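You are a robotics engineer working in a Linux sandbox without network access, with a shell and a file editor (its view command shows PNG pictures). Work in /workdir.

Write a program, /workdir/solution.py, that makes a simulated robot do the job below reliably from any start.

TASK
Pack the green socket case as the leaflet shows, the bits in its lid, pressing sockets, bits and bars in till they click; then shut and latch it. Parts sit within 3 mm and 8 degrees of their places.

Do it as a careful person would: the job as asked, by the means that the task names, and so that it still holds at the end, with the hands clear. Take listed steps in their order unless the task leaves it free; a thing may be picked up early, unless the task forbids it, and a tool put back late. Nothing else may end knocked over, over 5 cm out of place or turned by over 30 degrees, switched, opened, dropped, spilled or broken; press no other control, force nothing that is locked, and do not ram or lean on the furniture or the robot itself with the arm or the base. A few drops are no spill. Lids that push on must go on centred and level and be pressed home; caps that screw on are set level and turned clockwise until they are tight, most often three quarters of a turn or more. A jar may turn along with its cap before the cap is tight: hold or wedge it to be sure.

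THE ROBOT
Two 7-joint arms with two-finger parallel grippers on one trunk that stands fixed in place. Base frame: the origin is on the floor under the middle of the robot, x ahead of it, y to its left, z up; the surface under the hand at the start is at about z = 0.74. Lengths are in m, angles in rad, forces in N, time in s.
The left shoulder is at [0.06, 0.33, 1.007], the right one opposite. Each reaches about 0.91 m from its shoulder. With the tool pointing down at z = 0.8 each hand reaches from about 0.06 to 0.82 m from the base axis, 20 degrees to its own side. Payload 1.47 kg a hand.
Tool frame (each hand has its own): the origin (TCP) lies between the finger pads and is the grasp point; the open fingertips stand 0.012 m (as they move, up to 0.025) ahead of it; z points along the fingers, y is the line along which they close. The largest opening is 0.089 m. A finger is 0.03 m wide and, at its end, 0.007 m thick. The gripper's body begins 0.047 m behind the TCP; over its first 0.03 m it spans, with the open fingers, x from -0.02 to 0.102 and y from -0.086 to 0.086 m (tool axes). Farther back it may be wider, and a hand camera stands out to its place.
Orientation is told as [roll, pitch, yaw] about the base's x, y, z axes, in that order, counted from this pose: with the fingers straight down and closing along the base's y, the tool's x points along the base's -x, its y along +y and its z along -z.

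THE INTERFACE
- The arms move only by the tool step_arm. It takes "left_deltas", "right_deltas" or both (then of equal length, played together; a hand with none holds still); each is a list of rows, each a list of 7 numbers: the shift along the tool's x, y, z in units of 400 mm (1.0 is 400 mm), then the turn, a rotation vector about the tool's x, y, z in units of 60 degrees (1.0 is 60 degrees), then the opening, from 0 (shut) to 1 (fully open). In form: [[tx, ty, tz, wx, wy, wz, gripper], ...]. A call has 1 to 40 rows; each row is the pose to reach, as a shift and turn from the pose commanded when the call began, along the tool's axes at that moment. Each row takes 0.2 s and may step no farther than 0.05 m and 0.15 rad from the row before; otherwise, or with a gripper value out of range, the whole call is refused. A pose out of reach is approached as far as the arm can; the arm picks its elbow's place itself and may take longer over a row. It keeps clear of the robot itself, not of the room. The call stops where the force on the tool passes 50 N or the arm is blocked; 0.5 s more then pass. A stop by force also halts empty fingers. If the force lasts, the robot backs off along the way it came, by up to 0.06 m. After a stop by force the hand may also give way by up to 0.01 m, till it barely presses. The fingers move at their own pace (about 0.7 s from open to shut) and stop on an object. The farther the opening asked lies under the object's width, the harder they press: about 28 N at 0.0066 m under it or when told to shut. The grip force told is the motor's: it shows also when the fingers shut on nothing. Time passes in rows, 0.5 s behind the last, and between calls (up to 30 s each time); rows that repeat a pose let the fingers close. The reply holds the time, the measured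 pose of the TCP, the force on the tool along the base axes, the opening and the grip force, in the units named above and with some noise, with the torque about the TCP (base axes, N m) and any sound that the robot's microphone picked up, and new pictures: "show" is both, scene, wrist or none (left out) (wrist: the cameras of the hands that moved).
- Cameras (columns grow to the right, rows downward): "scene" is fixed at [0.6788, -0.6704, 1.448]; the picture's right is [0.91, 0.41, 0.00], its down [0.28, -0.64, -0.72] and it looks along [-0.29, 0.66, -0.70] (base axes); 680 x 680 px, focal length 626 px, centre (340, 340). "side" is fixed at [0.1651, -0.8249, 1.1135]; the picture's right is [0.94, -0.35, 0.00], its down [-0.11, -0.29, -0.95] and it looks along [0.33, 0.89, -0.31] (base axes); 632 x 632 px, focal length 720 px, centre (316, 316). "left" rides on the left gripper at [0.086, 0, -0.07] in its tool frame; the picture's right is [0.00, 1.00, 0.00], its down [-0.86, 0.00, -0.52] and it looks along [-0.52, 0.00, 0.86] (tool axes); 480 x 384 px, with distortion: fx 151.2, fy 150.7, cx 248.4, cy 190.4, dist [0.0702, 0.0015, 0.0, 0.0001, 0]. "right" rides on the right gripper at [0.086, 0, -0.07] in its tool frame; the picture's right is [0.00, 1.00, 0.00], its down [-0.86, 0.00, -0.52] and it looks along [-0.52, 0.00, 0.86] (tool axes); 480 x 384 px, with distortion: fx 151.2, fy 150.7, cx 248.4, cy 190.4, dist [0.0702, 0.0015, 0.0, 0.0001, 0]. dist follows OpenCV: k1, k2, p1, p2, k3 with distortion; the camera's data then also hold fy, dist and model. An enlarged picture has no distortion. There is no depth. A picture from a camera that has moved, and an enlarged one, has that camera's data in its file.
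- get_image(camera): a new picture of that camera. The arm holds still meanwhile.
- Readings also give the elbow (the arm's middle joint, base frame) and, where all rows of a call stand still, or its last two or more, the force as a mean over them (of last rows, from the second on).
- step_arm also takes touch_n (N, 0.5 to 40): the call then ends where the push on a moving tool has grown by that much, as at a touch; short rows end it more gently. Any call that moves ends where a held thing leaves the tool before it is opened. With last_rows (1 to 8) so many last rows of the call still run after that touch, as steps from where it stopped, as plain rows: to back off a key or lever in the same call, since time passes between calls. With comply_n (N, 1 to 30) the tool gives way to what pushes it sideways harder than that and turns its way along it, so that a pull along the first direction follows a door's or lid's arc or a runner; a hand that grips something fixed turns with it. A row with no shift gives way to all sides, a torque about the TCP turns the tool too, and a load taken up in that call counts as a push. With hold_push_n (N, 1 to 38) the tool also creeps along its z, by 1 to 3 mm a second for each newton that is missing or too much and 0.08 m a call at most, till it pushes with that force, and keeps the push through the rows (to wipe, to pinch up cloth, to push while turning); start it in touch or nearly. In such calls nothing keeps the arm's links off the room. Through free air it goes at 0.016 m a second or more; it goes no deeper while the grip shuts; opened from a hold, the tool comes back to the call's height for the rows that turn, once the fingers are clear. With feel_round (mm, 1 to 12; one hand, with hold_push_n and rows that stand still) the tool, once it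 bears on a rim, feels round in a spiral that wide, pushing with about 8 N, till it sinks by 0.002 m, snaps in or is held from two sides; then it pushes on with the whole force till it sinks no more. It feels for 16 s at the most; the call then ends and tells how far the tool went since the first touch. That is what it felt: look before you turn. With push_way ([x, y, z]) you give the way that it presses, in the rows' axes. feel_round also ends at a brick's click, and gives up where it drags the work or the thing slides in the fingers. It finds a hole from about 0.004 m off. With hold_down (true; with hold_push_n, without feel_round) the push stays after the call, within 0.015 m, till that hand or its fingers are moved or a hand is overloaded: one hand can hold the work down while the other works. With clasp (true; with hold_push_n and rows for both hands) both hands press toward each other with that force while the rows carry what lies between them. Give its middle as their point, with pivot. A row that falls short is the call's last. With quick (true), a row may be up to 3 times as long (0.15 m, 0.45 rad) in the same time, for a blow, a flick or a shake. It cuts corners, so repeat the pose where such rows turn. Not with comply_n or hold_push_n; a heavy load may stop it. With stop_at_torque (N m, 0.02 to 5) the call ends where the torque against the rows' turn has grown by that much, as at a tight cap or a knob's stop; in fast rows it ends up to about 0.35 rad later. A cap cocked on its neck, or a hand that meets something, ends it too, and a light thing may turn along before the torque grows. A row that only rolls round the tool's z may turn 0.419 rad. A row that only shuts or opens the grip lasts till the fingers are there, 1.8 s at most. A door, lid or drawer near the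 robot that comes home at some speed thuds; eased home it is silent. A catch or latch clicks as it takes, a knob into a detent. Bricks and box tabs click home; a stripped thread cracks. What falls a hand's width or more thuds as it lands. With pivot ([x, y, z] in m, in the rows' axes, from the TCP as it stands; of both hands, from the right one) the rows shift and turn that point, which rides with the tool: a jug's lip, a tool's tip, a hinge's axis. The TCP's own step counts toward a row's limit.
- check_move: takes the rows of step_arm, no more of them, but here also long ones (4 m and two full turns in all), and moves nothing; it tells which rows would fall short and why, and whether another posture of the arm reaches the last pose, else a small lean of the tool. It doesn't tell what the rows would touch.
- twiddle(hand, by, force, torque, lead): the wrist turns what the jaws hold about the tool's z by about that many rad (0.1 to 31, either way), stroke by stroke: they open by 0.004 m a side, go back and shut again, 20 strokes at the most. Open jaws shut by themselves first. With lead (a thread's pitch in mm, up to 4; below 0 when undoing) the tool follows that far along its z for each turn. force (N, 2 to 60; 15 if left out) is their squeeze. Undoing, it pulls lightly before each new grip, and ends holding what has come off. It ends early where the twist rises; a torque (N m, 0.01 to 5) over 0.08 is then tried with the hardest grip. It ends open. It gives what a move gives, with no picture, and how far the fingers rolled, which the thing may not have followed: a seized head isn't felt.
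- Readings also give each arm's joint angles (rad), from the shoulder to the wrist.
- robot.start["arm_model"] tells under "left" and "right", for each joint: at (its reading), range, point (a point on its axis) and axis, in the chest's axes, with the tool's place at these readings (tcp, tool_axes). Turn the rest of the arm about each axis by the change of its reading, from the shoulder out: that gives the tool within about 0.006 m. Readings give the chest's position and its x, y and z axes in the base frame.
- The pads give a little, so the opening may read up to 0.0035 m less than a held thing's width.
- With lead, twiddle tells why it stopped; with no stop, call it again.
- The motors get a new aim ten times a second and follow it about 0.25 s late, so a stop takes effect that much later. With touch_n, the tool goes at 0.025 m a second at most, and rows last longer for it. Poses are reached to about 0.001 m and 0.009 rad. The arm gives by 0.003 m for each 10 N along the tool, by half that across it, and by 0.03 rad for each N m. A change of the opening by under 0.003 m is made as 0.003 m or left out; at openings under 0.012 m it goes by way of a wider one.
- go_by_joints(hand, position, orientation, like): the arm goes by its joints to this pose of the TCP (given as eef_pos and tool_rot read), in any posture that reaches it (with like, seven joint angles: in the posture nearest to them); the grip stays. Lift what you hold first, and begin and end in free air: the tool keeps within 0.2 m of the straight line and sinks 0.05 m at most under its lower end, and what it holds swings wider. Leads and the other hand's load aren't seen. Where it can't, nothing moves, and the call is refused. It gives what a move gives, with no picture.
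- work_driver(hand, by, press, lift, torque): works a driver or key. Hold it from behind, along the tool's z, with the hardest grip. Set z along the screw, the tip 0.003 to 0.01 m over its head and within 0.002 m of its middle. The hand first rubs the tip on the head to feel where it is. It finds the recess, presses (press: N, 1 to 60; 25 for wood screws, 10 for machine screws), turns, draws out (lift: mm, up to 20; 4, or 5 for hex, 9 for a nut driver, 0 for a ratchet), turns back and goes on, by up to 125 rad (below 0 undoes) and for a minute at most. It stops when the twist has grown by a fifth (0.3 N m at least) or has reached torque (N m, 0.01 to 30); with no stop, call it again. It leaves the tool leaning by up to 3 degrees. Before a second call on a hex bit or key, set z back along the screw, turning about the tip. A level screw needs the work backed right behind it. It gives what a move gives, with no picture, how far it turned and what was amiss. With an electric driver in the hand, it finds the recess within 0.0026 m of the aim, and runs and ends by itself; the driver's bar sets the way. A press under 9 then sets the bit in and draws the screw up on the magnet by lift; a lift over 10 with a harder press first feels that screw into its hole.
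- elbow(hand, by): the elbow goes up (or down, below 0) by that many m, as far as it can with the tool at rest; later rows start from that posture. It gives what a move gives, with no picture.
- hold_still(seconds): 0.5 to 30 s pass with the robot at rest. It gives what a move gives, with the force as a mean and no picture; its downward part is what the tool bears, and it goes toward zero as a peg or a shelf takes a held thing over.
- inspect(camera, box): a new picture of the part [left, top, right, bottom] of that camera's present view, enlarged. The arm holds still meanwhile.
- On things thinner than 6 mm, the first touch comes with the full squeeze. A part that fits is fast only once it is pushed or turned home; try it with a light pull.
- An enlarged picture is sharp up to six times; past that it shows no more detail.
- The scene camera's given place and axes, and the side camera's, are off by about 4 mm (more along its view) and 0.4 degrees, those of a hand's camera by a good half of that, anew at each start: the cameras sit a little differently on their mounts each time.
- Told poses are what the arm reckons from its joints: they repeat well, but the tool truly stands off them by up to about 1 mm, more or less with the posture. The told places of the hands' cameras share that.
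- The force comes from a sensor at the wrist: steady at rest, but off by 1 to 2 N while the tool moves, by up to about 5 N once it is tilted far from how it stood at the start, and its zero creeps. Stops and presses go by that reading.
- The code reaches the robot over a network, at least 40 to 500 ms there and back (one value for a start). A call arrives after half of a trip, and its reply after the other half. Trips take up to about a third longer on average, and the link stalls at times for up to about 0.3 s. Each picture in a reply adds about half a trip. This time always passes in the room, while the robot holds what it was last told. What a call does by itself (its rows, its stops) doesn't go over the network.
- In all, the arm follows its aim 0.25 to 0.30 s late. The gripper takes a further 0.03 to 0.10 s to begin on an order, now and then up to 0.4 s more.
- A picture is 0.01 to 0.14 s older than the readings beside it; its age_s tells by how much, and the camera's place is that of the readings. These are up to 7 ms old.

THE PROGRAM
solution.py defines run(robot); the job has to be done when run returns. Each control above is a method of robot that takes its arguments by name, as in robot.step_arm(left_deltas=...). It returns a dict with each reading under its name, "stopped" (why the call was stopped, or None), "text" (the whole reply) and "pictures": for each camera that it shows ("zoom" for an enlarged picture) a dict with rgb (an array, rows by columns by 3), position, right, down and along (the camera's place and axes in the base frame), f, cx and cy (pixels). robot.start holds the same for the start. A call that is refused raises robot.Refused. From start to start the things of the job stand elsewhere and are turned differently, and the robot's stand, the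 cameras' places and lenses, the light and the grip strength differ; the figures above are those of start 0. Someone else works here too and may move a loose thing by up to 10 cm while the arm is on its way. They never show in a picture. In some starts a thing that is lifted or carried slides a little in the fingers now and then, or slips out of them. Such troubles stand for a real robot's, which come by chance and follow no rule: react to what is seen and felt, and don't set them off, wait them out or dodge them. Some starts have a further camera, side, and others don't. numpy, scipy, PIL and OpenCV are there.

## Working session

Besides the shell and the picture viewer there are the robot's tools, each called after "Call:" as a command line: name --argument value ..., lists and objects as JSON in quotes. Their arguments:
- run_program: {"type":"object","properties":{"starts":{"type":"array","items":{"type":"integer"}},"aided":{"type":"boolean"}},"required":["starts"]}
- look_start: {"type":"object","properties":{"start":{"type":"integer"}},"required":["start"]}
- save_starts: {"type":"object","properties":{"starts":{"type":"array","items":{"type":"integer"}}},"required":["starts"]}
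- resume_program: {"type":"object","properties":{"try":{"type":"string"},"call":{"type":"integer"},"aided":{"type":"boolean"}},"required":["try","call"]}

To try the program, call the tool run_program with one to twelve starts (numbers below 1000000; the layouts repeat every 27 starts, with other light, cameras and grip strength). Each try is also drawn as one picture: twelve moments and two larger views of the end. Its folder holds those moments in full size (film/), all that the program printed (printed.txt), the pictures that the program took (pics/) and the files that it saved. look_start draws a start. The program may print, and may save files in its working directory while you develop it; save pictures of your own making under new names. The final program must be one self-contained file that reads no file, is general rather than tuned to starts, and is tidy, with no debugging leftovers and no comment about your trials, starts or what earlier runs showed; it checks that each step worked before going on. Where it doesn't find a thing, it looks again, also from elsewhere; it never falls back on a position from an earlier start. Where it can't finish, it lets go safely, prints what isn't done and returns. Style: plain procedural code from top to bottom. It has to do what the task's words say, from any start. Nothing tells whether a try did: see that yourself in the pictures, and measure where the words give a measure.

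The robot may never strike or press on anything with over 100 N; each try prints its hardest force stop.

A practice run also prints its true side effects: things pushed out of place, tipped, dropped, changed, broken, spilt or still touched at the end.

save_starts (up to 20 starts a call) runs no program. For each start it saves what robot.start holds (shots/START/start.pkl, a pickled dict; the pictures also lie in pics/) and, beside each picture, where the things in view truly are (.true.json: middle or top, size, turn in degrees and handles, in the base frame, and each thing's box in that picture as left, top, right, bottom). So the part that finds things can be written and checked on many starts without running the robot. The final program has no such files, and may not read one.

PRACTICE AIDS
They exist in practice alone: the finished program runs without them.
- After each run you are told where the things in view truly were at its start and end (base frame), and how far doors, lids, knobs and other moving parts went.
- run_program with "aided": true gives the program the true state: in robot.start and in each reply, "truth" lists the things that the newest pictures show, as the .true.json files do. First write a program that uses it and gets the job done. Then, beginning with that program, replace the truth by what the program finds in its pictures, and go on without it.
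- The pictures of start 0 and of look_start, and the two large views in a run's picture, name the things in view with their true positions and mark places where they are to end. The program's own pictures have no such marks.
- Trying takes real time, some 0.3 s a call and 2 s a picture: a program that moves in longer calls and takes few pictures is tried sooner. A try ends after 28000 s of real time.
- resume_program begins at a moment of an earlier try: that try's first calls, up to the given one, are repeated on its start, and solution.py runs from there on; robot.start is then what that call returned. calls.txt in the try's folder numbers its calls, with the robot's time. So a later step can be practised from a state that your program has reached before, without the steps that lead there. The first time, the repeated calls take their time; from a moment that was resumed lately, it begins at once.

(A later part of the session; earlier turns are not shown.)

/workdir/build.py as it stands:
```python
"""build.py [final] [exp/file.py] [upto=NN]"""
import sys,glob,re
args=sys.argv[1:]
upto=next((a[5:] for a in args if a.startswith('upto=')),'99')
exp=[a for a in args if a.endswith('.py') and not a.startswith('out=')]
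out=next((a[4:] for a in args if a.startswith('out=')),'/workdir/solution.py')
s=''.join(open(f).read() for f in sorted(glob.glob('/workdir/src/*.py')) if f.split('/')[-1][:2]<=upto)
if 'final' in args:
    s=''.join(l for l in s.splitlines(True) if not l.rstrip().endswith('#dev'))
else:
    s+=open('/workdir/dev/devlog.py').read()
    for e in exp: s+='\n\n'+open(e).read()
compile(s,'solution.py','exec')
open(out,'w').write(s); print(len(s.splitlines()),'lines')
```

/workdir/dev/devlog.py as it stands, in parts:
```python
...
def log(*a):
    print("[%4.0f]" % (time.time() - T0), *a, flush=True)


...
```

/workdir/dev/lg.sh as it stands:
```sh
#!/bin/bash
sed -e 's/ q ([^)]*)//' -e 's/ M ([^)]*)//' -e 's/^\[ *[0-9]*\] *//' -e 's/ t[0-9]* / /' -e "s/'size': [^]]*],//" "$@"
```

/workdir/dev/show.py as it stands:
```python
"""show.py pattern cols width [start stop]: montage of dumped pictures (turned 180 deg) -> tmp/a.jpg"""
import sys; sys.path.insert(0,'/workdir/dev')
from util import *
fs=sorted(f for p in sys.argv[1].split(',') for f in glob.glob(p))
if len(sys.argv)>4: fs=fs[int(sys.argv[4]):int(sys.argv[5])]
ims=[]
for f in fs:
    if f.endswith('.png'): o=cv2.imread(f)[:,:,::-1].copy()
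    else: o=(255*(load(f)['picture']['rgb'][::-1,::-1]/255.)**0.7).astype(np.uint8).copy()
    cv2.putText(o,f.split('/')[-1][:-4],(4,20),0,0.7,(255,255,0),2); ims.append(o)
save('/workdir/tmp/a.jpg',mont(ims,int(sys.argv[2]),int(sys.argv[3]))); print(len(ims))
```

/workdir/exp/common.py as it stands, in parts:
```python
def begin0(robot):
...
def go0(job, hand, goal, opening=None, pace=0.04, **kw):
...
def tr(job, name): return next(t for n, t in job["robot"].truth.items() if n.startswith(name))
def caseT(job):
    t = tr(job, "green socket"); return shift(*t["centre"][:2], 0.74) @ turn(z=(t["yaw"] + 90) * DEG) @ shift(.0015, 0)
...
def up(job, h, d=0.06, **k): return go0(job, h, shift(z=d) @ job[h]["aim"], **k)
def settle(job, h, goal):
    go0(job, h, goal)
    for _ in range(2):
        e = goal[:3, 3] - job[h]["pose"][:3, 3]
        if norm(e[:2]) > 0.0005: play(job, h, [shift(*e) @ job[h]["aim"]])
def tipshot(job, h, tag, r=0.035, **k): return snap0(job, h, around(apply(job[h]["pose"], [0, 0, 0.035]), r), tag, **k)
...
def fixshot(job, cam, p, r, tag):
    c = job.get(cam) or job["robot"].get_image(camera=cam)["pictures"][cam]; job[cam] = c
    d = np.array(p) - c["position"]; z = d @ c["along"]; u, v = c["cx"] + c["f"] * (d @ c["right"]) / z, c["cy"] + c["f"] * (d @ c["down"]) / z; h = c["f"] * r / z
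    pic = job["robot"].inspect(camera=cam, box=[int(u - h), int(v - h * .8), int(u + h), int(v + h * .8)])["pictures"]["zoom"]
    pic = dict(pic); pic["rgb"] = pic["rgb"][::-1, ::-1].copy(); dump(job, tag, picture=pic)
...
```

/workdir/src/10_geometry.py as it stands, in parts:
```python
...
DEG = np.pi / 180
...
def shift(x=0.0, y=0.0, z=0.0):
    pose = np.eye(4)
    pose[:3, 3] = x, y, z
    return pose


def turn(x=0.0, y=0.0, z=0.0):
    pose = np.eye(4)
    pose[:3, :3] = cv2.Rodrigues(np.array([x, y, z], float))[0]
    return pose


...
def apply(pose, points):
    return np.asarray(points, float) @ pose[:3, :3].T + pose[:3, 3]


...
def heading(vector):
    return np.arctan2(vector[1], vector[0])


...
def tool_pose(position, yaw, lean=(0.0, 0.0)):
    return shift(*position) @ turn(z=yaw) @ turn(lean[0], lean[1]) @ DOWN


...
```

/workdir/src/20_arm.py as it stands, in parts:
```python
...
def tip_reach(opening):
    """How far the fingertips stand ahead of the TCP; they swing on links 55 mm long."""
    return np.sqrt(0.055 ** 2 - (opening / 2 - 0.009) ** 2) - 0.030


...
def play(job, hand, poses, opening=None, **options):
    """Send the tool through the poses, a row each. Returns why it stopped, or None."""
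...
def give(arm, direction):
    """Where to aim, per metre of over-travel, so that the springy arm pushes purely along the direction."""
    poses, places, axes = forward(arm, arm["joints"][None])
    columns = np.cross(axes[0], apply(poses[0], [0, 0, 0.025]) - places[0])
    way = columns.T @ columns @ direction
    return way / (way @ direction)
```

Call:
resume_program --try "008_start0" --call 182 --aided true

```text
start 0: the program ran to its end; ended at 379 s after 185 calls; force stops 0; side effects: none; picture: runs/009_start0/film.png
truly, at the start (base frame, m): green socket case middle [0.447, 0.04, 0.753], turned -88.0 degrees; large ratchet middle [0.607, -0.206, 0.753], turned -93.0 degrees; ten millimetre socket middle [0.329, 0.154, 0.748], turned 67.0 degrees; eleven millimetre socket middle [0.393, 0.301, 0.749], turned -73.0 degrees; twelve millimetre socket middle [0.674, 0.356, 0.749], turned 118.0 degrees; thirteen millimetre socket middle [0.468, 0.422, 0.75], turned 18.0 degrees; fourteen millimetre socket middle [0.717, 0.12, 0.75], turned -100.0 degrees; fifteen millimetre socket middle [0.544, 0.35, 0.751], turned -51.0 degrees; seventeen millimetre socket middle [0.443, 0.289, 0.752], turned -118.0 degrees; nineteen millimetre socket middle [0.36, 0.247, 0.755], turned 79.0 degrees; red bit socket middle [0.437, -0.341, 0.749], turned 49.0 degrees; orange bit socket middle [0.481, -0.194, 0.749], turned -36.0 degrees; yellow bit socket middle [0.348, -0.167, 0.749], turned 112.0 degrees; green bit socket middle [0.532, -0.361, 0.749], turned 130.0 degrees; blue bit socket middle [0.458, -0.256, 0.749], turned 56.0 degrees; purple bit socket middle [0.375, -0.347, 0.749], turned -4.0 degrees
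truly, at the end (base frame, m): green socket case middle [0.445, 0.04, 0.753], turned -88.0 degrees; large ratchet middle [0.4, 0.032, 0.759], turned -88.0 degrees; ten millimetre socket middle [0.329, 0.154, 0.748], turned 67.0 degrees; eleven millimetre socket middle [0.393, 0.301, 0.749], turned -73.0 degrees; twelve millimetre socket middle [0.674, 0.356, 0.749], turned 118.0 degrees; thirteen millimetre socket middle [0.468, 0.422, 0.75], turned 18.0 degrees; fourteen millimetre socket middle [0.717, 0.12, 0.75], turned -100.0 degrees; fifteen millimetre socket middle [0.544, 0.35, 0.751], turned -51.0 degrees; seventeen millimetre socket middle [0.443, 0.289, 0.752], turned -118.0 degrees; nineteen millimetre socket middle [0.36, 0.247, 0.755], turned 79.0 degrees; red bit socket middle [0.437, -0.341, 0.749], turned 49.0 degrees; orange bit socket middle [0.603, 0.115, 0.757], turned 90.0 degrees; yellow bit socket middle [0.601, 0.08, 0.757], turned 92.0 degrees; green bit socket middle [0.532, -0.361, 0.749], turned 130.0 degrees; blue bit socket middle [0.603, 0.01, 0.757], turned 91.0 degrees; purple bit socket middle [0.375, -0.347, 0.749], turned -4.0 degrees
 0 -0) err (-0.3 -0.0 -0.6) F (0.0 0.8 -0.2) w 0.0/0.0 g23 q (1.24 0.21 -0.78 2.42 0.27 0.58 0.27) M (-0.11 0.01 0.00)  
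[ 341]    #171 t367 l n1 (439.3 151.3 792.1) (-178 0 0) err (-0.3 0.3 -0.7) F (-0.1 0.6 -0.4) w 0.0/0.0 g23 q (1.23 0.22 -0.77 2.43 0.28 0.58 0.27) M (-0.09 -0.01 0.00)  
[ 342]    #172 t368 l n1 (439.6 151.3 791.0) (-178 0 0) err (0.0 0.2 0.2) F (0.0 0.6 -0.2) w 0.0/0.0 g23 q (1.23 0.22 -0.77 2.43 0.28 0.57 0.26) M (-0.09 0.01 0.00)  
[ 343]    #173 t368 l n1 (439.4 151.3 789.0) (-178 0 0) err (-0.2 0.2 0.2) F (0.0 0.6 0.0) w 0.0/0.0 g23 q (1.23 0.23 -0.76 2.43 0.29 0.57 0.26) M (-0.10 0.01 0.00)  
[ 344]    #174 t369 l n1 (439.7 151.3 789.0) (-178 0 0) err (0.1 0.1 2.2) F (-1.5 1.8 5.0) w 0.0/0.0 g22 q (1.22 0.23 -0.76 2.42 0.30 0.57 0.25) M (-0.11 0.05 -0.03)  
[ 345]    #175 t370 l n1 (439.2 151.4 788.9) (-178 0 0) err (1.8 -1.3 4.1) F (1.0 -0.8 6.9) w 0.0/0.0 g23 q (1.23 0.22 -0.76 2.43 0.30 0.56 0.25) M (-0.14 -0.03 0.02)  
[ 347]    #176 t371 l n1 (439.1 151.5 788.9) (-178 1 1) err (3.6 -2.5 6.1) F (1.3 -1.3 10.7) w 0.0/0.0 g22 q (1.22 0.22 -0.76 2.44 0.30 0.55 0.25) M (-0.17 -0.03 0.01)  
[ 348]    #177 t372 l n1 (438.7 151.7 789.1) (-178 1 1) err (5.1 -3.6 8.3) F (2.3 -2.5 14.1) w 0.0/0.0 g22 q (1.22 0.21 -0.76 2.44 0.30 0.54 0.25) M (-0.25 -0.05 0.02)  
[ 349]    #178 t373 l n1 (438.4 151.8 789.0) (-178 1 1) err (6.6 -4.6 10.2) F (4.5 -3.1 16.3) w 0.0/0.0 g22 q (1.22 0.21 -0.76 2.45 0.30 0.53 0.25) M (-0.24 -0.13 0.00)  
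[ 351]    #179 t374 l n1 (438.4 152.0 789.0) (-178 1 1) err (8.1 -5.5 12.2) F (4.2 -3.6 20.0) w 0.0/0.0 g22 q (1.22 0.21 -0.76 2.46 0.30 0.53 0.24) M (-0.26 -0.13 0.03)  
[ 352]    #180 t374 l n1 (438.3 152.2 789.0) (-178 1 1) err (9.6 -6.3 14.2) F (5.6 -5.1 23.1) w 0.0/0.0 g22 q (1.22 0.20 -0.76 2.46 0.30 0.52 0.24) M (-0.29 -0.16 0.06)  
[ 354]    #181 t375 l n1 (438.3 152.2 789.0) (-178 1 2) err (11.1 -7.1 16.2) F (6.0 -5.2 27.1) w 0.0/0.0 g22 q (1.22 0.20 -0.76 2.46 0.30 0.51 0.24) M (-0.28 -0.17 0.06)  
[ 355]    #182 t376 l n1 (438.2 152.3 789.0) (-178 2 2) err (12.4 -7.9 18.2) F (6.3 -5.0 31.2) w 0.0/0.0 g22 q (1.22 0.20 -0.76 2.47 0.30 0.51 0.24) M (-0.27 -0.16 0.05)  
[ 357]    #183 t378 l n3 (437.8 152.9 789.1) (-178 2 2) err (-0.4 0.6 0.1) F (-0.2 1.3 1.0) w 0.0/0.0 g23 q (1.22 0.19 -0.76 2.47 0.29 0.50 0.25) M (-0.07 0.02 0.00)  
[ 359]    #184 t379 l n2 (437.3 152.6 839.0) (-178 2 2) err (-0.9 0.3 -0.0) F (-0.1 0.5 -0.2) w 0.0/0.0 g22 q (1.27 0.01 -0.84 2.45 0.03 0.64 0.45) M (-0.07 -0.01 -0.01)
```

```bash
cd /workdir && dev/lg.sh runs/009_start0/printed.txt | awk '!/ n1 /|| NR%4==0 || /heard/' | sed 's/ err ([^)]*)//' | head -90; grep ' n3 ' runs/009_start0/printed.txt | grep -v 'w 0.0' | cut -c1-220;  timeout 60 python3 dev/show.py 'runs/009_start0/d*.pkl' 9 220
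```

```text
#2 r n3 (591.9 113.9 820.1) (-88 0 -0) F (0.1 -0.1 -0.3) w 0.0/0.0 g20  
#5 r n1 (591.2 115.4 798.0) (-88 0 -0) F (0.1 0.0 -0.2) w 0.0/0.0 g21  
#6 r n16 (589.2 113.1 789.7) (-88 2 2) F (-0.1 -0.5 1.2) w 0.0/0.0 g21 {'touch_n': 35} stopped in row 15 (right hand): TOUCH
{'name': 'orange bit socket', 'centre': [0.605, 0.115, 0.757],  'yaw': 90.0, 'tilt': 0, 'foot_top_z': [0.748, 0.765]}
===== short
#8 r n25 (551.9 -239.6 838.0) (80 0 0) F (0.3 -0.2 0.2) w 39.9/40.0 g0  
#10 r n2 (550.7 -240.1 767.0) (81 0 0) F (0.1 0.0 -0.3) w 39.9/40.0 g0  
#12 r n1 (552.2 -240.0 767.4) (81 0 0) F (0.1 -0.1 -0.1) w 39.9/40.0 g0  
#14 r n2 (551.9 -240.2 837.3) (81 0 0) F (0.4 -0.2 -0.9) w 16.3/0.0 g28  
#15 r n3 (552.4 -240.0 837.6) (81 0 0) F (0.1 -0.1 -0.9) w 16.3/0.0 g28  
#17 r n25 (448.7 -41.6 833.0) (-88 0 -0) F (0.2 0.3 -0.8) w 16.3/0.0 g28  
seated z 0.7729181208709839
#19 r n2 (448.4 -41.8 788.0) (-88 0 -0) F (0.3 0.0 -0.2) w 16.3/0.0 g28  
#21 r n1 (448.4 -42.1 789.1) (-88 0 -0) F (0.1 -0.2 -0.6) w 16.3/0.0 g28  
#27 r n1 (448.4 -41.9 784.3) (-88 0 -0) F (-2.2 -1.7 6.6) w 16.3/0.0 g28  
#32 r n2 (448.4 -41.3 844.5) (-88 0 -0) F (0.4 0.0 -0.1) w 24.3/24.3 g0  
seated z 0.788758639865002
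#35 r n12 (448.1 -15.7 819.2) (-178 0 -0) F (0.2 -0.2 -0.2) w 0.0/0.0 g21  
#38 r n1 (447.4 -15.4 792.3) (-178 0 -0) F (0.2 -0.3 -0.1) w 0.0/0.0 g20  
#42 r n1 (448.1 -15.3 785.4) (-178 0 -0) F (0.0 -0.7 2.9) w 0.0/0.0 g21  
#46 r n1 (448.3 -15.1 785.3) (-178 -0 1) F (2.2 0.7 11.8) w 0.0/0.0 g21  
#50 r n1 (447.8 -15.3 785.3) (-178 -1 1) F (4.8 3.8 22.5) w 0.0/0.0 g20  
#54 r n1 (447.6 -15.5 785.2) (-178 -1 2) F (3.6 2.6 34.1) w 0.0/0.0 g21  
#55 r n3 (447.9 -14.6 785.3) (-178 -1 2) F (-0.1 -0.2 0.9) w 0.0/0.0 g21  
#56 r n2 (447.5 -14.7 835.2) (-178 -1 2) F (0.3 -0.3 -0.1) w 0.0/0.0 g21  
seated z 0.785758639865002
#57 r n2 (448.6 -59.0 815.3) (-178 -0 -0) F (0.0 0.0 0.0) w 0.0/0.0 g21  
#61 r n1 (449.4 -59.3 795.0) (-178 -0 1) F (2.8 1.0 10.5) w 0.0/0.0 g22  
#65 r n1 (449.0 -60.0 795.1) (-178 -1 1) F (4.4 2.0 22.2) w 0.0/0.0 g22  
#69 r n1 (448.7 -60.2 795.1) (-178 -1 2) F (5.4 2.9 32.9) w 0.0/0.0 g22  
#70 r n3 (448.6 -59.1 795.9) (-178 -1 2) F (0.0 -1.6 3.0) w 0.0/0.0 g20  
#71 r n2 (449.0 -59.1 844.8) (-178 -1 2) F (0.5 -0.1 -0.2) w 0.0/0.0 g20  
===== ratchet
#73 r n12 (607.3 -195.0 837.3) (-93 -0 -0) F (0.3 -0.2 0.1) w 39.9/40.0 g0  
#75 r n2 (606.8 -195.8 767.4) (-93 -0 -0) F (0.2 -0.3 -0.3) w 39.9/40.0 g0  
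#78 r n2 (607.1 -195.5 836.4) (-93 -0 -0) F (0.2 -0.4 -3.1) w 14.8/0.0 g28  
#79 r n3 (607.7 -195.5 836.9) (-93 -0 -0) F (0.2 -0.2 -2.9) w 14.8/0.0 g28  
#81 r n8 (401.0 42.7 832.9) (-88 -0 -0) F (0.2 -0.1 -2.7) w 14.8/0.0 g28  
seated z 0.7729181208709839
#83 r n2 (400.2 42.9 788.5) (-88 -0 -0) F (0.3 -0.2 -2.7) w 14.8/0.0 g28  
#88 r n1 (400.6 42.0 783.8) (-88 -0 -0) F (0.3 -0.1 -2.6) w 14.8/0.0 g28  
#92 r n1 (400.6 42.0 776.7) (-88 -0 -0) F (0.1 -0.6 -0.8) w 14.4/0.0 g28  
#98 r n1 (401.6 43.0 777.6) (-88 0 -0) F (3.2 -0.7 0.9) w 22.4/22.4 g0  
#99 r n2 (399.7 42.9 836.1) (-88 0 0) F (0.3 -0.2 -0.2) w 22.8/22.4 g0  
{'name': 'large ratchet', 'centre': [0.4, 0.032, 0.759],  'yaw': -88.0, 'tilt': 0, 'foot_top_z': [0.746, 0.773]}
seated z 0.7902586398650021
#102 r n12 (401.8 -0.9 820.2) (-178 -0 -0) F (0.5 -0.1 0.0) w 0.0/0.0 g23  
#106 r n1 (401.4 -0.5 792.0) (-178 -0 -0) F (0.3 -0.1 0.0) w 0.0/0.0 g24  
#110 r n1 (401.2 -0.6 790.5) (-178 -0 0) F (0.5 0.1 9.5) w 0.0/0.0 g22  
#114 r n1 (400.9 -0.9 790.5) (-178 -1 1) F (3.9 2.8 20.1) w 0.0/0.0 g21  
#118 r n1 (400.5 -1.2 790.4) (-178 -1 2) F (4.6 3.8 31.6) w 0.0/0.0 g22  
#119 r n3 (400.3 -1.1 790.6) (-178 -1 2) F (-0.1 -2.3 3.6) w 0.0/0.0 g23  
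#120 r n2 (400.2 0.5 839.4) (-178 -1 2) F (0.2 -0.2 0.0) w 0.0/0.0 g23  
{'name': 'large ratchet', 'centre': [0.4, 0.032, 0.759],  'yaw': -88.0, 'tilt': 0, 'foot_top_z': [0.746, 0.773]}
===== long
#122 r n13 (329.4 -448.3 999.7) (-115 -0 -0) F (0.2 -0.2 -0.1) w 0.0/0.0 g23  
#123 l n18 (686.4 306.1 838.0) (4 -0 -0) F (-0.1 0.5 0.0) w 40.3/40.0 g0  
#125 l n40 (686.2 305.7 778.1) (-49 0 0) F (0.0 0.3 -0.3) w 40.3/40.0 g0  
#126 l n7 (686.2 305.0 767.0) (4 0 -0) F (0.1 0.4 -0.1) w 40.3/40.0 g0  
#128 l n2 (685.6 305.1 837.1) (4 0 -0) F (-0.1 0.4 -1.9) w 11.8/0.0 g28  
#129 l n3 (686.0 305.5 837.4) (4 0 -0) F (-0.1 0.4 -1.6) w 11.8/0.0 g28  
#131 l n36 (441.5 90.8 832.5) (92 0 0) F (-0.1 0.6 -1.8) w 11.8/0.0 g28  
seated z 0.7729181208709839
#133 l n2 (441.1 91.1 788.5) (92 -0 0) F (-0.1 0.6 -1.2) w 11.8/0.0 g28  
#135 l n1 (441.3 90.8 788.7) (92 -0 -0) F (0.0 0.6 -1.3) w 11.8/0.0 g27  
#140 l n1 (441.6 90.5 781.7) (92 -0 0) F (0.0 0.3 -0.9) w 11.8/0.0 g28  
#144 l n1 (441.3 91.6 778.5) (92 -0 1) F (1.0 0.5 7.2) w 11.8/0.0 g28  
#149 l n2 (441.0 92.2 838.4) (92 -0 1) F (-0.3 0.4 -0.3) w 20.1/19.8 g0  
seated z 0.785758639865002
#152 l n12 (441.7 89.7 815.9) (-178 0 0) F (0.1 0.7 0.0) w 0.0/0.0 g22  
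#155 l n1 (440.9 89.5 790.2) (-178 0 0) F (0.2 0.3 -0.1) w 0.0/0.0 g23  
#159 l n1 (440.7 89.7 788.8) (-178 1 1) F (1.4 -1.7 11.0) w 0.0/0.0 g22  
#163 l n1 (440.1 90.6 788.7) (-178 1 2) F (4.3 -4.7 23.8) w 0.0/0.0 g22  
#166 l n3 (439.5 90.9 788.8) (-178 1 2) F (-0.1 1.0 0.6) w 0.0/0.0 g23  
#167 l n2 (439.9 90.8 839.1) (-178 2 2) F (0.0 0.3 -0.2) w 0.0/0.0 g22  
seated z 0.788758639865002
#168 l n2 (439.2 151.2 818.6) (-178 0 0) F (0.0 0.6 -0.4) w 0.0/0.0 g23  
#170 l n1 (439.3 150.9 794.2) (-178 0 -0) F (0.0 0.8 -0.2) w 0.0/0.0 g23  
#174 l n1 (439.7 151.3 789.0) (-178 0 0) F (-1.5 1.8 5.0) w 0.0/0.0 g22  
#178 l n1 (438.4 151.8 789.0) (-178 1 1) F (4.5 -3.1 16.3) w 0.0/0.0 g22  
#182 l n1 (438.2 152.3 789.0) (-178 2 2) F (6.3 -5.0 31.2) w 0.0/0.0 g22  
#183 l n3 (437.8 152.9 789.1) (-178 2 2) F (-0.2 1.3 1.0) w 0.0/0.0 g23  
#184 l n2 (437.3 152.6 839.0) (-178 2 2) F (-0.1 0.5 -0.2) w 0.0/0.0 g22  
[ 168]    #15 t201 r n3 (552.4 -240.0 837.6) (81 0 0) err (0.4 0.7 -0.3) F (0.1 -0.1 -0.9) w 16.3/0.0 g28 q (0.43 0.28 -0.26 2.09 0.10 0.78 1.84) M (0.01 -0.01 0.00)  
[ 232]    #79 t262 r n3 (607.7 -195.5 836.9) (-93 -0 -0) err (-0.5 0.7 -0.5) F (0.2 -0.2 -2.9) w 14.8/0.0 g28 q (0.11 0.46 0.14 1.81 -0.09 0.87 -1.22) M (0.07 0.00 -0.01)  
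[ 293]    #129 t324 l n3 (686.0 305.5 837.4) (4 0 -0) err (-0.5 0.1 -0.0) F (-0.1 0.4 -1.6) w 11.8/0.0 g28 q (0.76 1.02 -1.11 1.43 0.93 1.27 2.78) M (-0.06 -0.02 0.00)  
27
```

View /workdir/tmp/a.jpg

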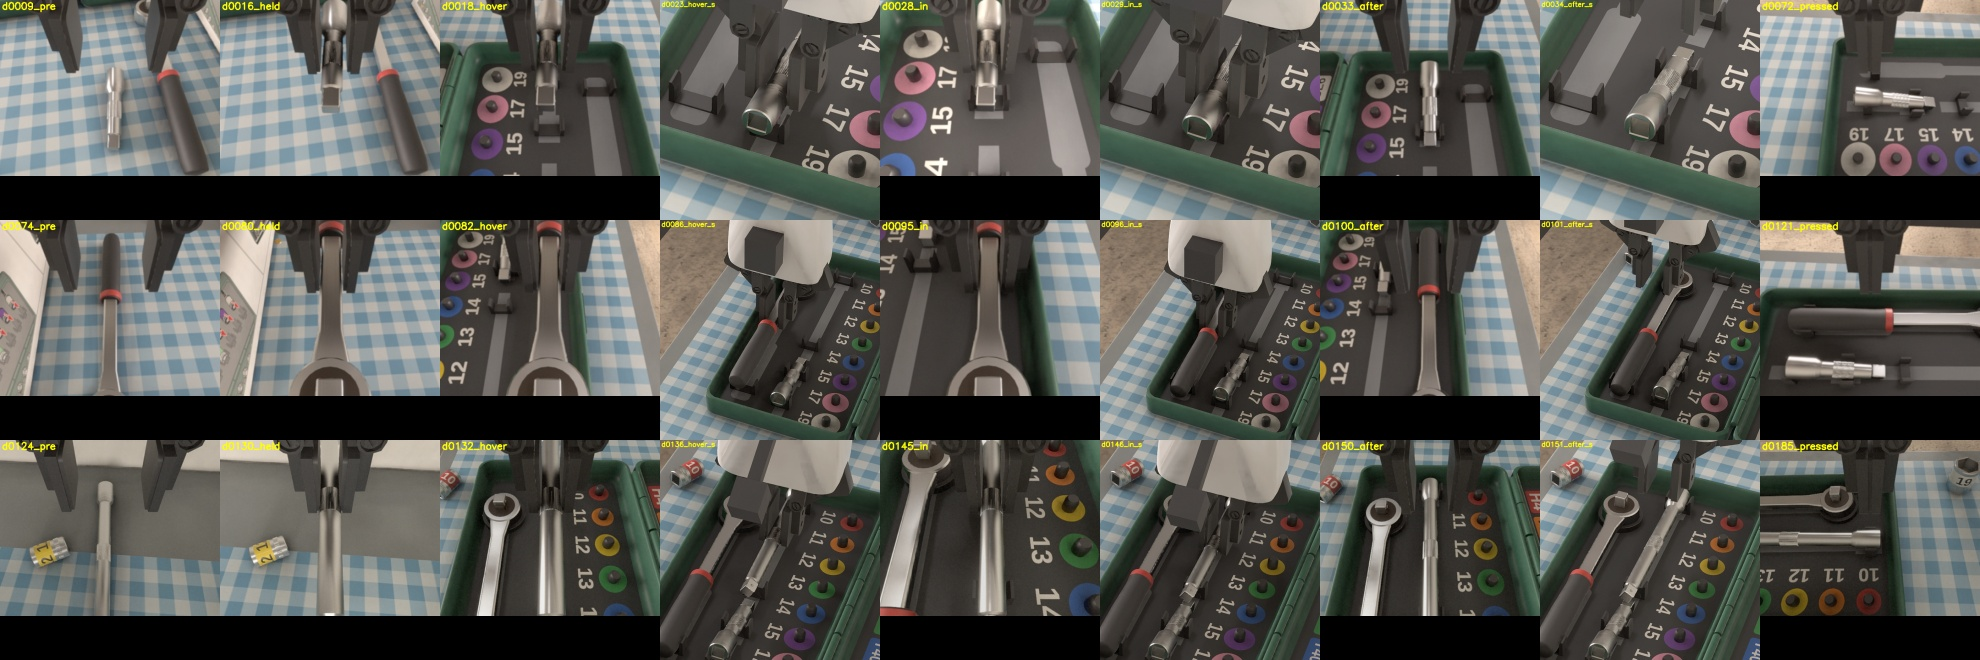

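```bash
cd /workdir && R=runs/009_start0; timeout 60 python3 dev/show.py "$R/d0009*,$R/d0072*,$R/d0145*,$R/d0150*,$R/d0151*,$R/d0185*" 3 600
```

```text
6
```

View /workdir/tmp/a.jpg

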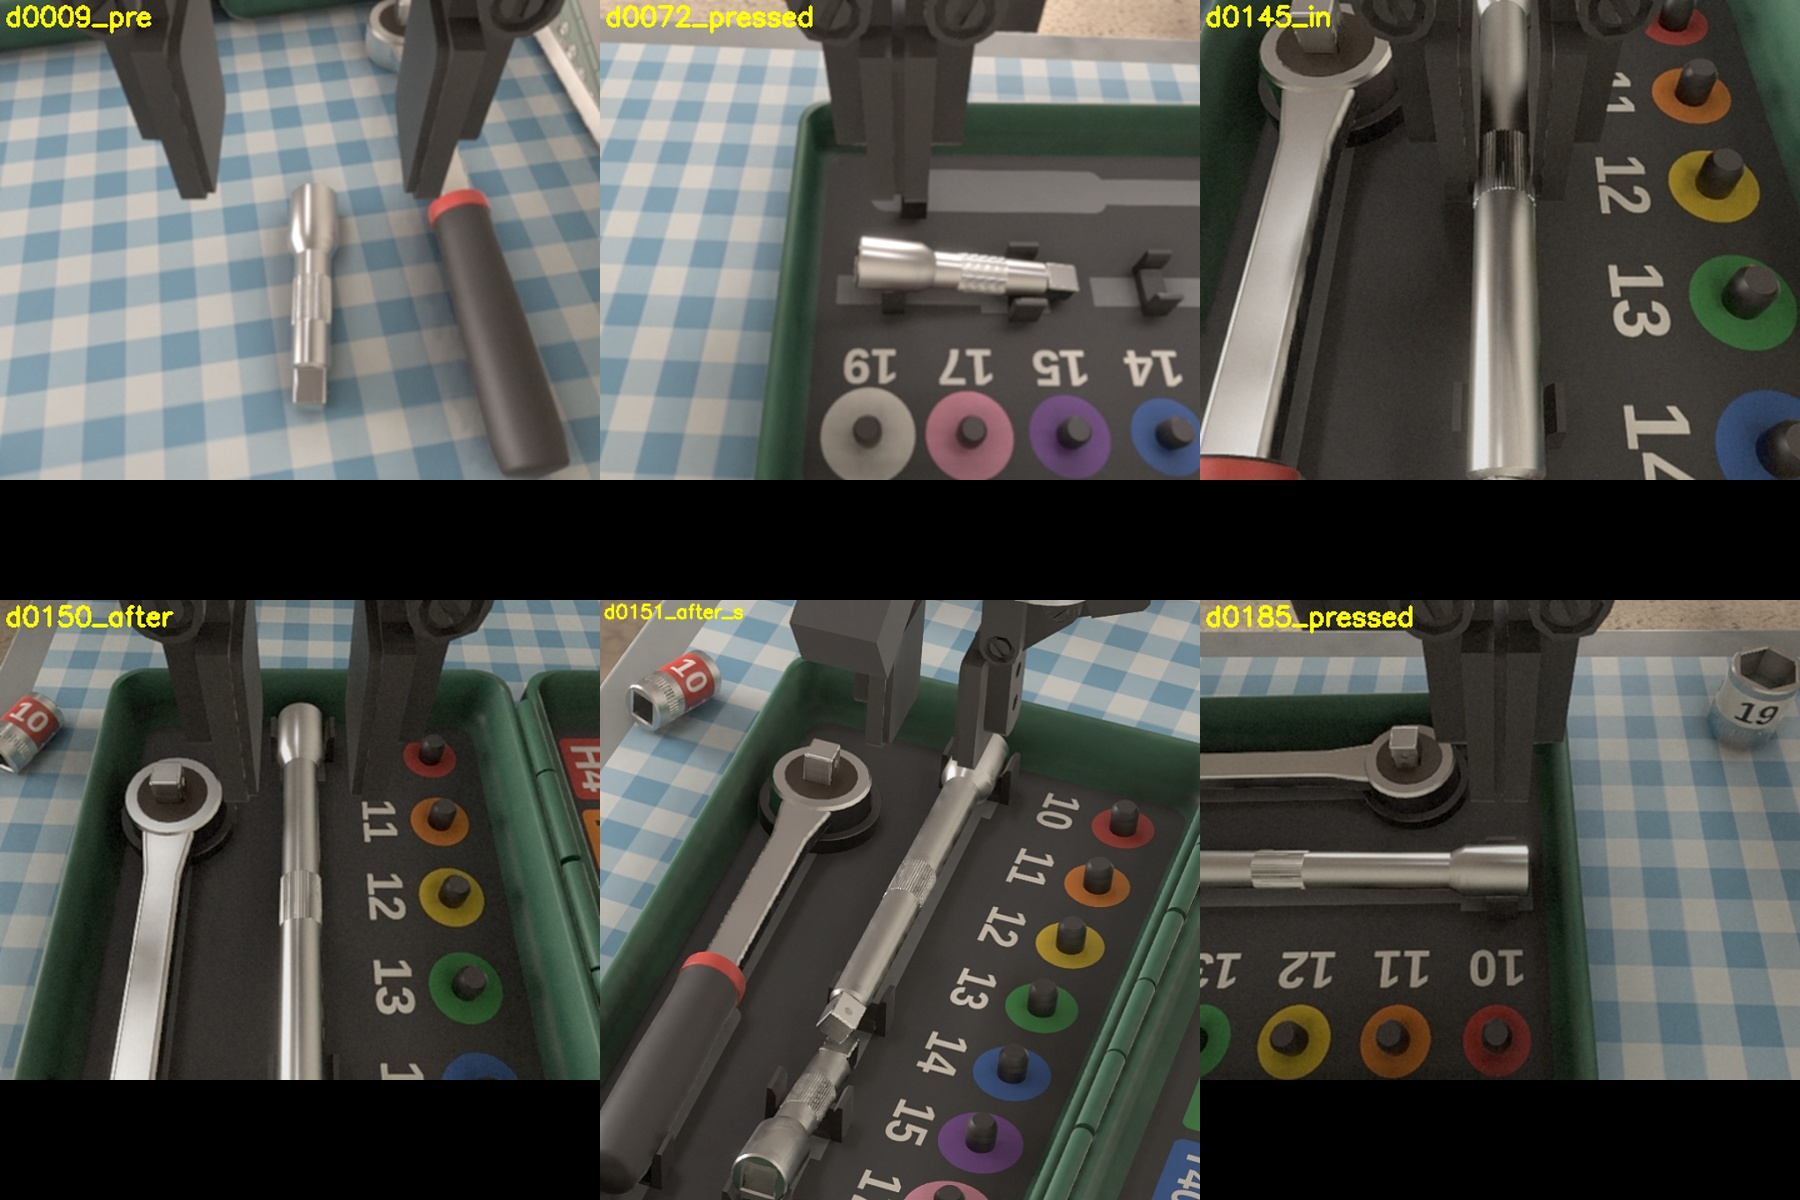

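```bash
cd /workdir
cat > exp/lid1.py <<'E'
def run(robot):
    job = begin0(robot); robot = job["robot"]
    robot.get_image(camera="scene"); C = caseT(job)
    go0(job, "right", tool_pose([0.33, -0.45, 1.0], -2.0))
    h = "left"; yaw = heading(C[:, 0])
    def pose(a):
        p = apply(C @ shift(0.078, 0, 0.027) @ turn(y=-a * DEG), [0.175, 0, 0.0])
        return tool_pose(p, yaw, (0, -35 * DEG * a / 180)) @ shift(z=-tip_reach(0.046) + 0.009)
    go0(job, h, shift(z=0.06) @ pose(0), 0.066); tipshot(job, h, "pre", 0.06)
    settle(job, h, pose(0)); play(job, h, [job[h]["aim"]], 0.0); fixshot(job, "side", pose(0)[:3, 3] - [0, 0, .015], 0.06, "s")
    for a in range(0, 180, 15):
        play(job, h, [pose(a + 5), pose(a + 10), pose(a + 15), pose(a + 15)])
        if a % 30: fixshot(job, "side", pose(a + 15)[:3, 3] - [0, 0, .015], 0.06, "s%d" % (a + 15)); tipshot(job, h, "w", 0.05)
    log(tr(job, "green socket"))
    play(job, h, [job[h]["aim"]], 0.066); fixshot(job, "side", pose(180)[:3, 3] - [0, 0, .015], 0.06, "open"); up(job, h); tipshot(job, h, "w", 0.05); fixshot(job, "side", pose(180)[:3, 3] - [0, 0, .015], 0.06, "open")
    log(tr(job, "green socket"))
E
python3 build.py exp/common.py exp/lid1.py
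```

```text
349 lines
```

Call:
resume_program --try "008_start0" --call 182 --aided true

```text
start 0: the program ran to its end; ended at 214 s after 38 calls; force stops 1, the hardest at 93 N; side effects: none; picture: runs/010_start0/film.png
truly, at the start (base frame, m): green socket case middle [0.447, 0.04, 0.753], turned -88.0 degrees; large ratchet middle [0.607, -0.206, 0.753], turned -93.0 degrees; ten millimetre socket middle [0.329, 0.154, 0.748], turned 67.0 degrees; eleven millimetre socket middle [0.393, 0.301, 0.749], turned -73.0 degrees; twelve millimetre socket middle [0.674, 0.356, 0.749], turned 118.0 degrees; thirteen millimetre socket middle [0.468, 0.422, 0.75], turned 18.0 degrees; fourteen millimetre socket middle [0.717, 0.12, 0.75], turned -100.0 degrees; fifteen millimetre socket middle [0.544, 0.35, 0.751], turned -51.0 degrees; seventeen millimetre socket middle [0.443, 0.289, 0.752], turned -118.0 degrees; nineteen millimetre socket middle [0.36, 0.247, 0.755], turned 79.0 degrees; red bit socket middle [0.437, -0.341, 0.749], turned 49.0 degrees; orange bit socket middle [0.481, -0.194, 0.749], turned -36.0 degrees; yellow bit socket middle [0.348, -0.167, 0.749], turned 112.0 degrees; green bit socket middle [0.532, -0.361, 0.749], turned 130.0 degrees; blue bit socket middle [0.458, -0.256, 0.749], turned 56.0 degrees; purple bit socket middle [0.375, -0.347, 0.749], turned -4.0 degrees
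truly, at the end (base frame, m): green socket case middle [0.441, 0.037, 0.753], turned -87.0 degrees; large ratchet middle [0.607, -0.206, 0.753], turned -93.0 degrees; ten millimetre socket middle [0.311, 0.159, 0.749], turned 162.0 degrees; eleven millimetre socket middle [0.393, 0.301, 0.749], turned -73.0 degrees; twelve millimetre socket middle [0.674, 0.356, 0.749], turned 118.0 degrees; thirteen millimetre socket middle [0.468, 0.422, 0.75], turned 18.0 degrees; fourteen millimetre socket middle [0.717, 0.12, 0.75], turned -100.0 degrees; fifteen millimetre socket middle [0.544, 0.35, 0.751], turned -51.0 degrees; seventeen millimetre socket middle [0.443, 0.289, 0.752], turned -118.0 degrees; nineteen millimetre socket middle [0.36, 0.247, 0.755], turned 79.0 degrees; red bit socket middle [0.437, -0.341, 0.749], turned 49.0 degrees; orange bit socket middle [0.484, 0.135, 0.754], turned -87.0 degrees; yellow bit socket middle [0.441, 0.072, 0.777], turned 93.0 degrees; green bit socket middle [0.532, -0.361, 0.749], turned 130.0 degrees; blue bit socket middle [0.445, 0.002, 0.777], turned 93.0 degrees; purple bit socket middle [0.375, -0.347, 0.749], turned -4.0 degrees
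 0.98 -2.56) M (0.00 -0.42 0.01)  
[  25]    #15 t197 l n4 (612.6 47.4 931.6) (2 0 -12) err (1.6 1.7 -0.8) F (0.6 -0.2 -5.2) w 44.1/0.0 g27 q (0.43 0.41 0.09 1.65 -0.18 0.92 -2.50) M (0.15 -0.37 0.00)  
[  30]    #18 t198 l n4 (570.0 45.3 949.2) (2 0 -14) err (1.9 1.1 -0.6) F (0.2 -0.2 -5.2) w 44.1/0.0 g28 q (0.46 0.25 0.10 1.84 -0.22 0.85 -2.42) M (-0.19 -0.28 0.06)  
[  33]    #19 t200 l n4 (523.6 43.4 954.3) (2 0 -17) err (1.4 0.8 -1.2) F (-0.1 -0.1 -5.4) w 44.1/0.0 g28 q (0.49 0.11 0.12 2.03 -0.27 0.79 -2.33) M (-0.08 -0.08 0.09)  
[  37]    #22 t202 l n4 (479.0 41.7 955.7) (2 -0 -21) err (2.8 0.7 6.4) F (1.7 1.6 4.2) w 44.1/0.0 g28 q (0.53 -0.03 0.15 2.21 -0.36 0.71 -2.18) M (0.35 -0.34 0.10)  
[  40]    #23 t203 l n4 (436.3 39.8 948.8) (2 -0 -25) err (2.9 0.3 17.2) F (-5.4 8.8 22.5) w 44.1/0.0 g28 q (0.55 -0.14 0.20 2.36 -0.45 0.66 -2.03) M (0.22 -0.15 -0.03)  
[  44]    #26 t205 l n4 (397.2 38.4 907.1) (2 -0 -27) err (0.7 0.2 3.6) F (-1.1 1.7 3.1) w 44.1/0.0 g27 q (0.55 -0.16 0.26 2.51 -0.61 0.56 -1.80) M (-0.17 -0.36 -0.11)  
[  46]    #27 t207 l n4 (365.0 34.1 882.0) (3 -0 -31) err (-3.1 -3.1 15.1) F (-16.1 6.3 24.4) w 44.1/0.0 g28 q (0.54 -0.17 0.35 2.59 -0.83 0.52 -1.50) M (0.21 -0.99 0.53)  
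[  50]    #30 t208 l n4 (347.5 34.0 829.8) (2 0 -33) err (-2.5 -2.6 5.5) F (-7.4 -0.4 5.8) w 44.1/0.0 g27 q (0.52 -0.04 0.40 2.62 -1.18 0.49 -1.15) M (0.16 -0.73 -0.02)  
[  52]    #31 t210 l n4 (342.8 33.0 805.6) (3 0 -37) err (-0.6 -3.4 27.0) F (-1.6 2.8 0.7) w 41.4/0.0 g22 q (0.55 0.05 0.41 2.60 -1.41 0.57 -0.87) M (0.12 -0.24 0.01)  heard: thud | stops so far: 1, the hardest at 93 N | stopped in row 4 (left hand): the force on the tool passed its limit at 93 N (the readings are from after the stop); the commanded pose is now the measured one
[  54] {'name': 'green socket case', 'centre': [0.441, 0.037, 0.753], 'size': [0.272, 0.153, 0.027], 'yaw': -87.0, 'tilt': 0, 'foot_top_z': [0.74, 0.767]}
[  55]    #34 t212 l n1 (342.8 32.9 806.6) (3 -0 -38) err (0.0 -0.1 1.0) F (-0.1 0.4 -0.2) w 66.1/66.0 g0 q (0.55 0.05 0.41 2.60 -1.41 0.57 -0.87) M (-0.05 -0.04 -0.03)  stops so far: 1, the hardest at 93 N
[  56]    #36 t214 l n2 (343.9 32.2 865.0) (2 -0 -37) err (1.1 -0.8 -0.6) F (0.0 0.4 -0.2) w 66.1/66.0 g0 q (0.56 -0.15 0.41 2.63 -1.09 0.55 -1.19) M (-0.06 -0.02 -0.03)  stops so far: 1, the hardest at 93 N
[  57] {'name': 'green socket case', 'centre': [0.441, 0.037, 0.753], 'size': [0.272, 0.153, 0.027], 'yaw': -87.0, 'tilt': 0, 'foot_top_z': [0.74, 0.767]}
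```

```bash
cd /workdir && R=runs/010_start0; timeout 60 python3 dev/show.py "$R/d*.pkl" 6 320
```

```text
17
```

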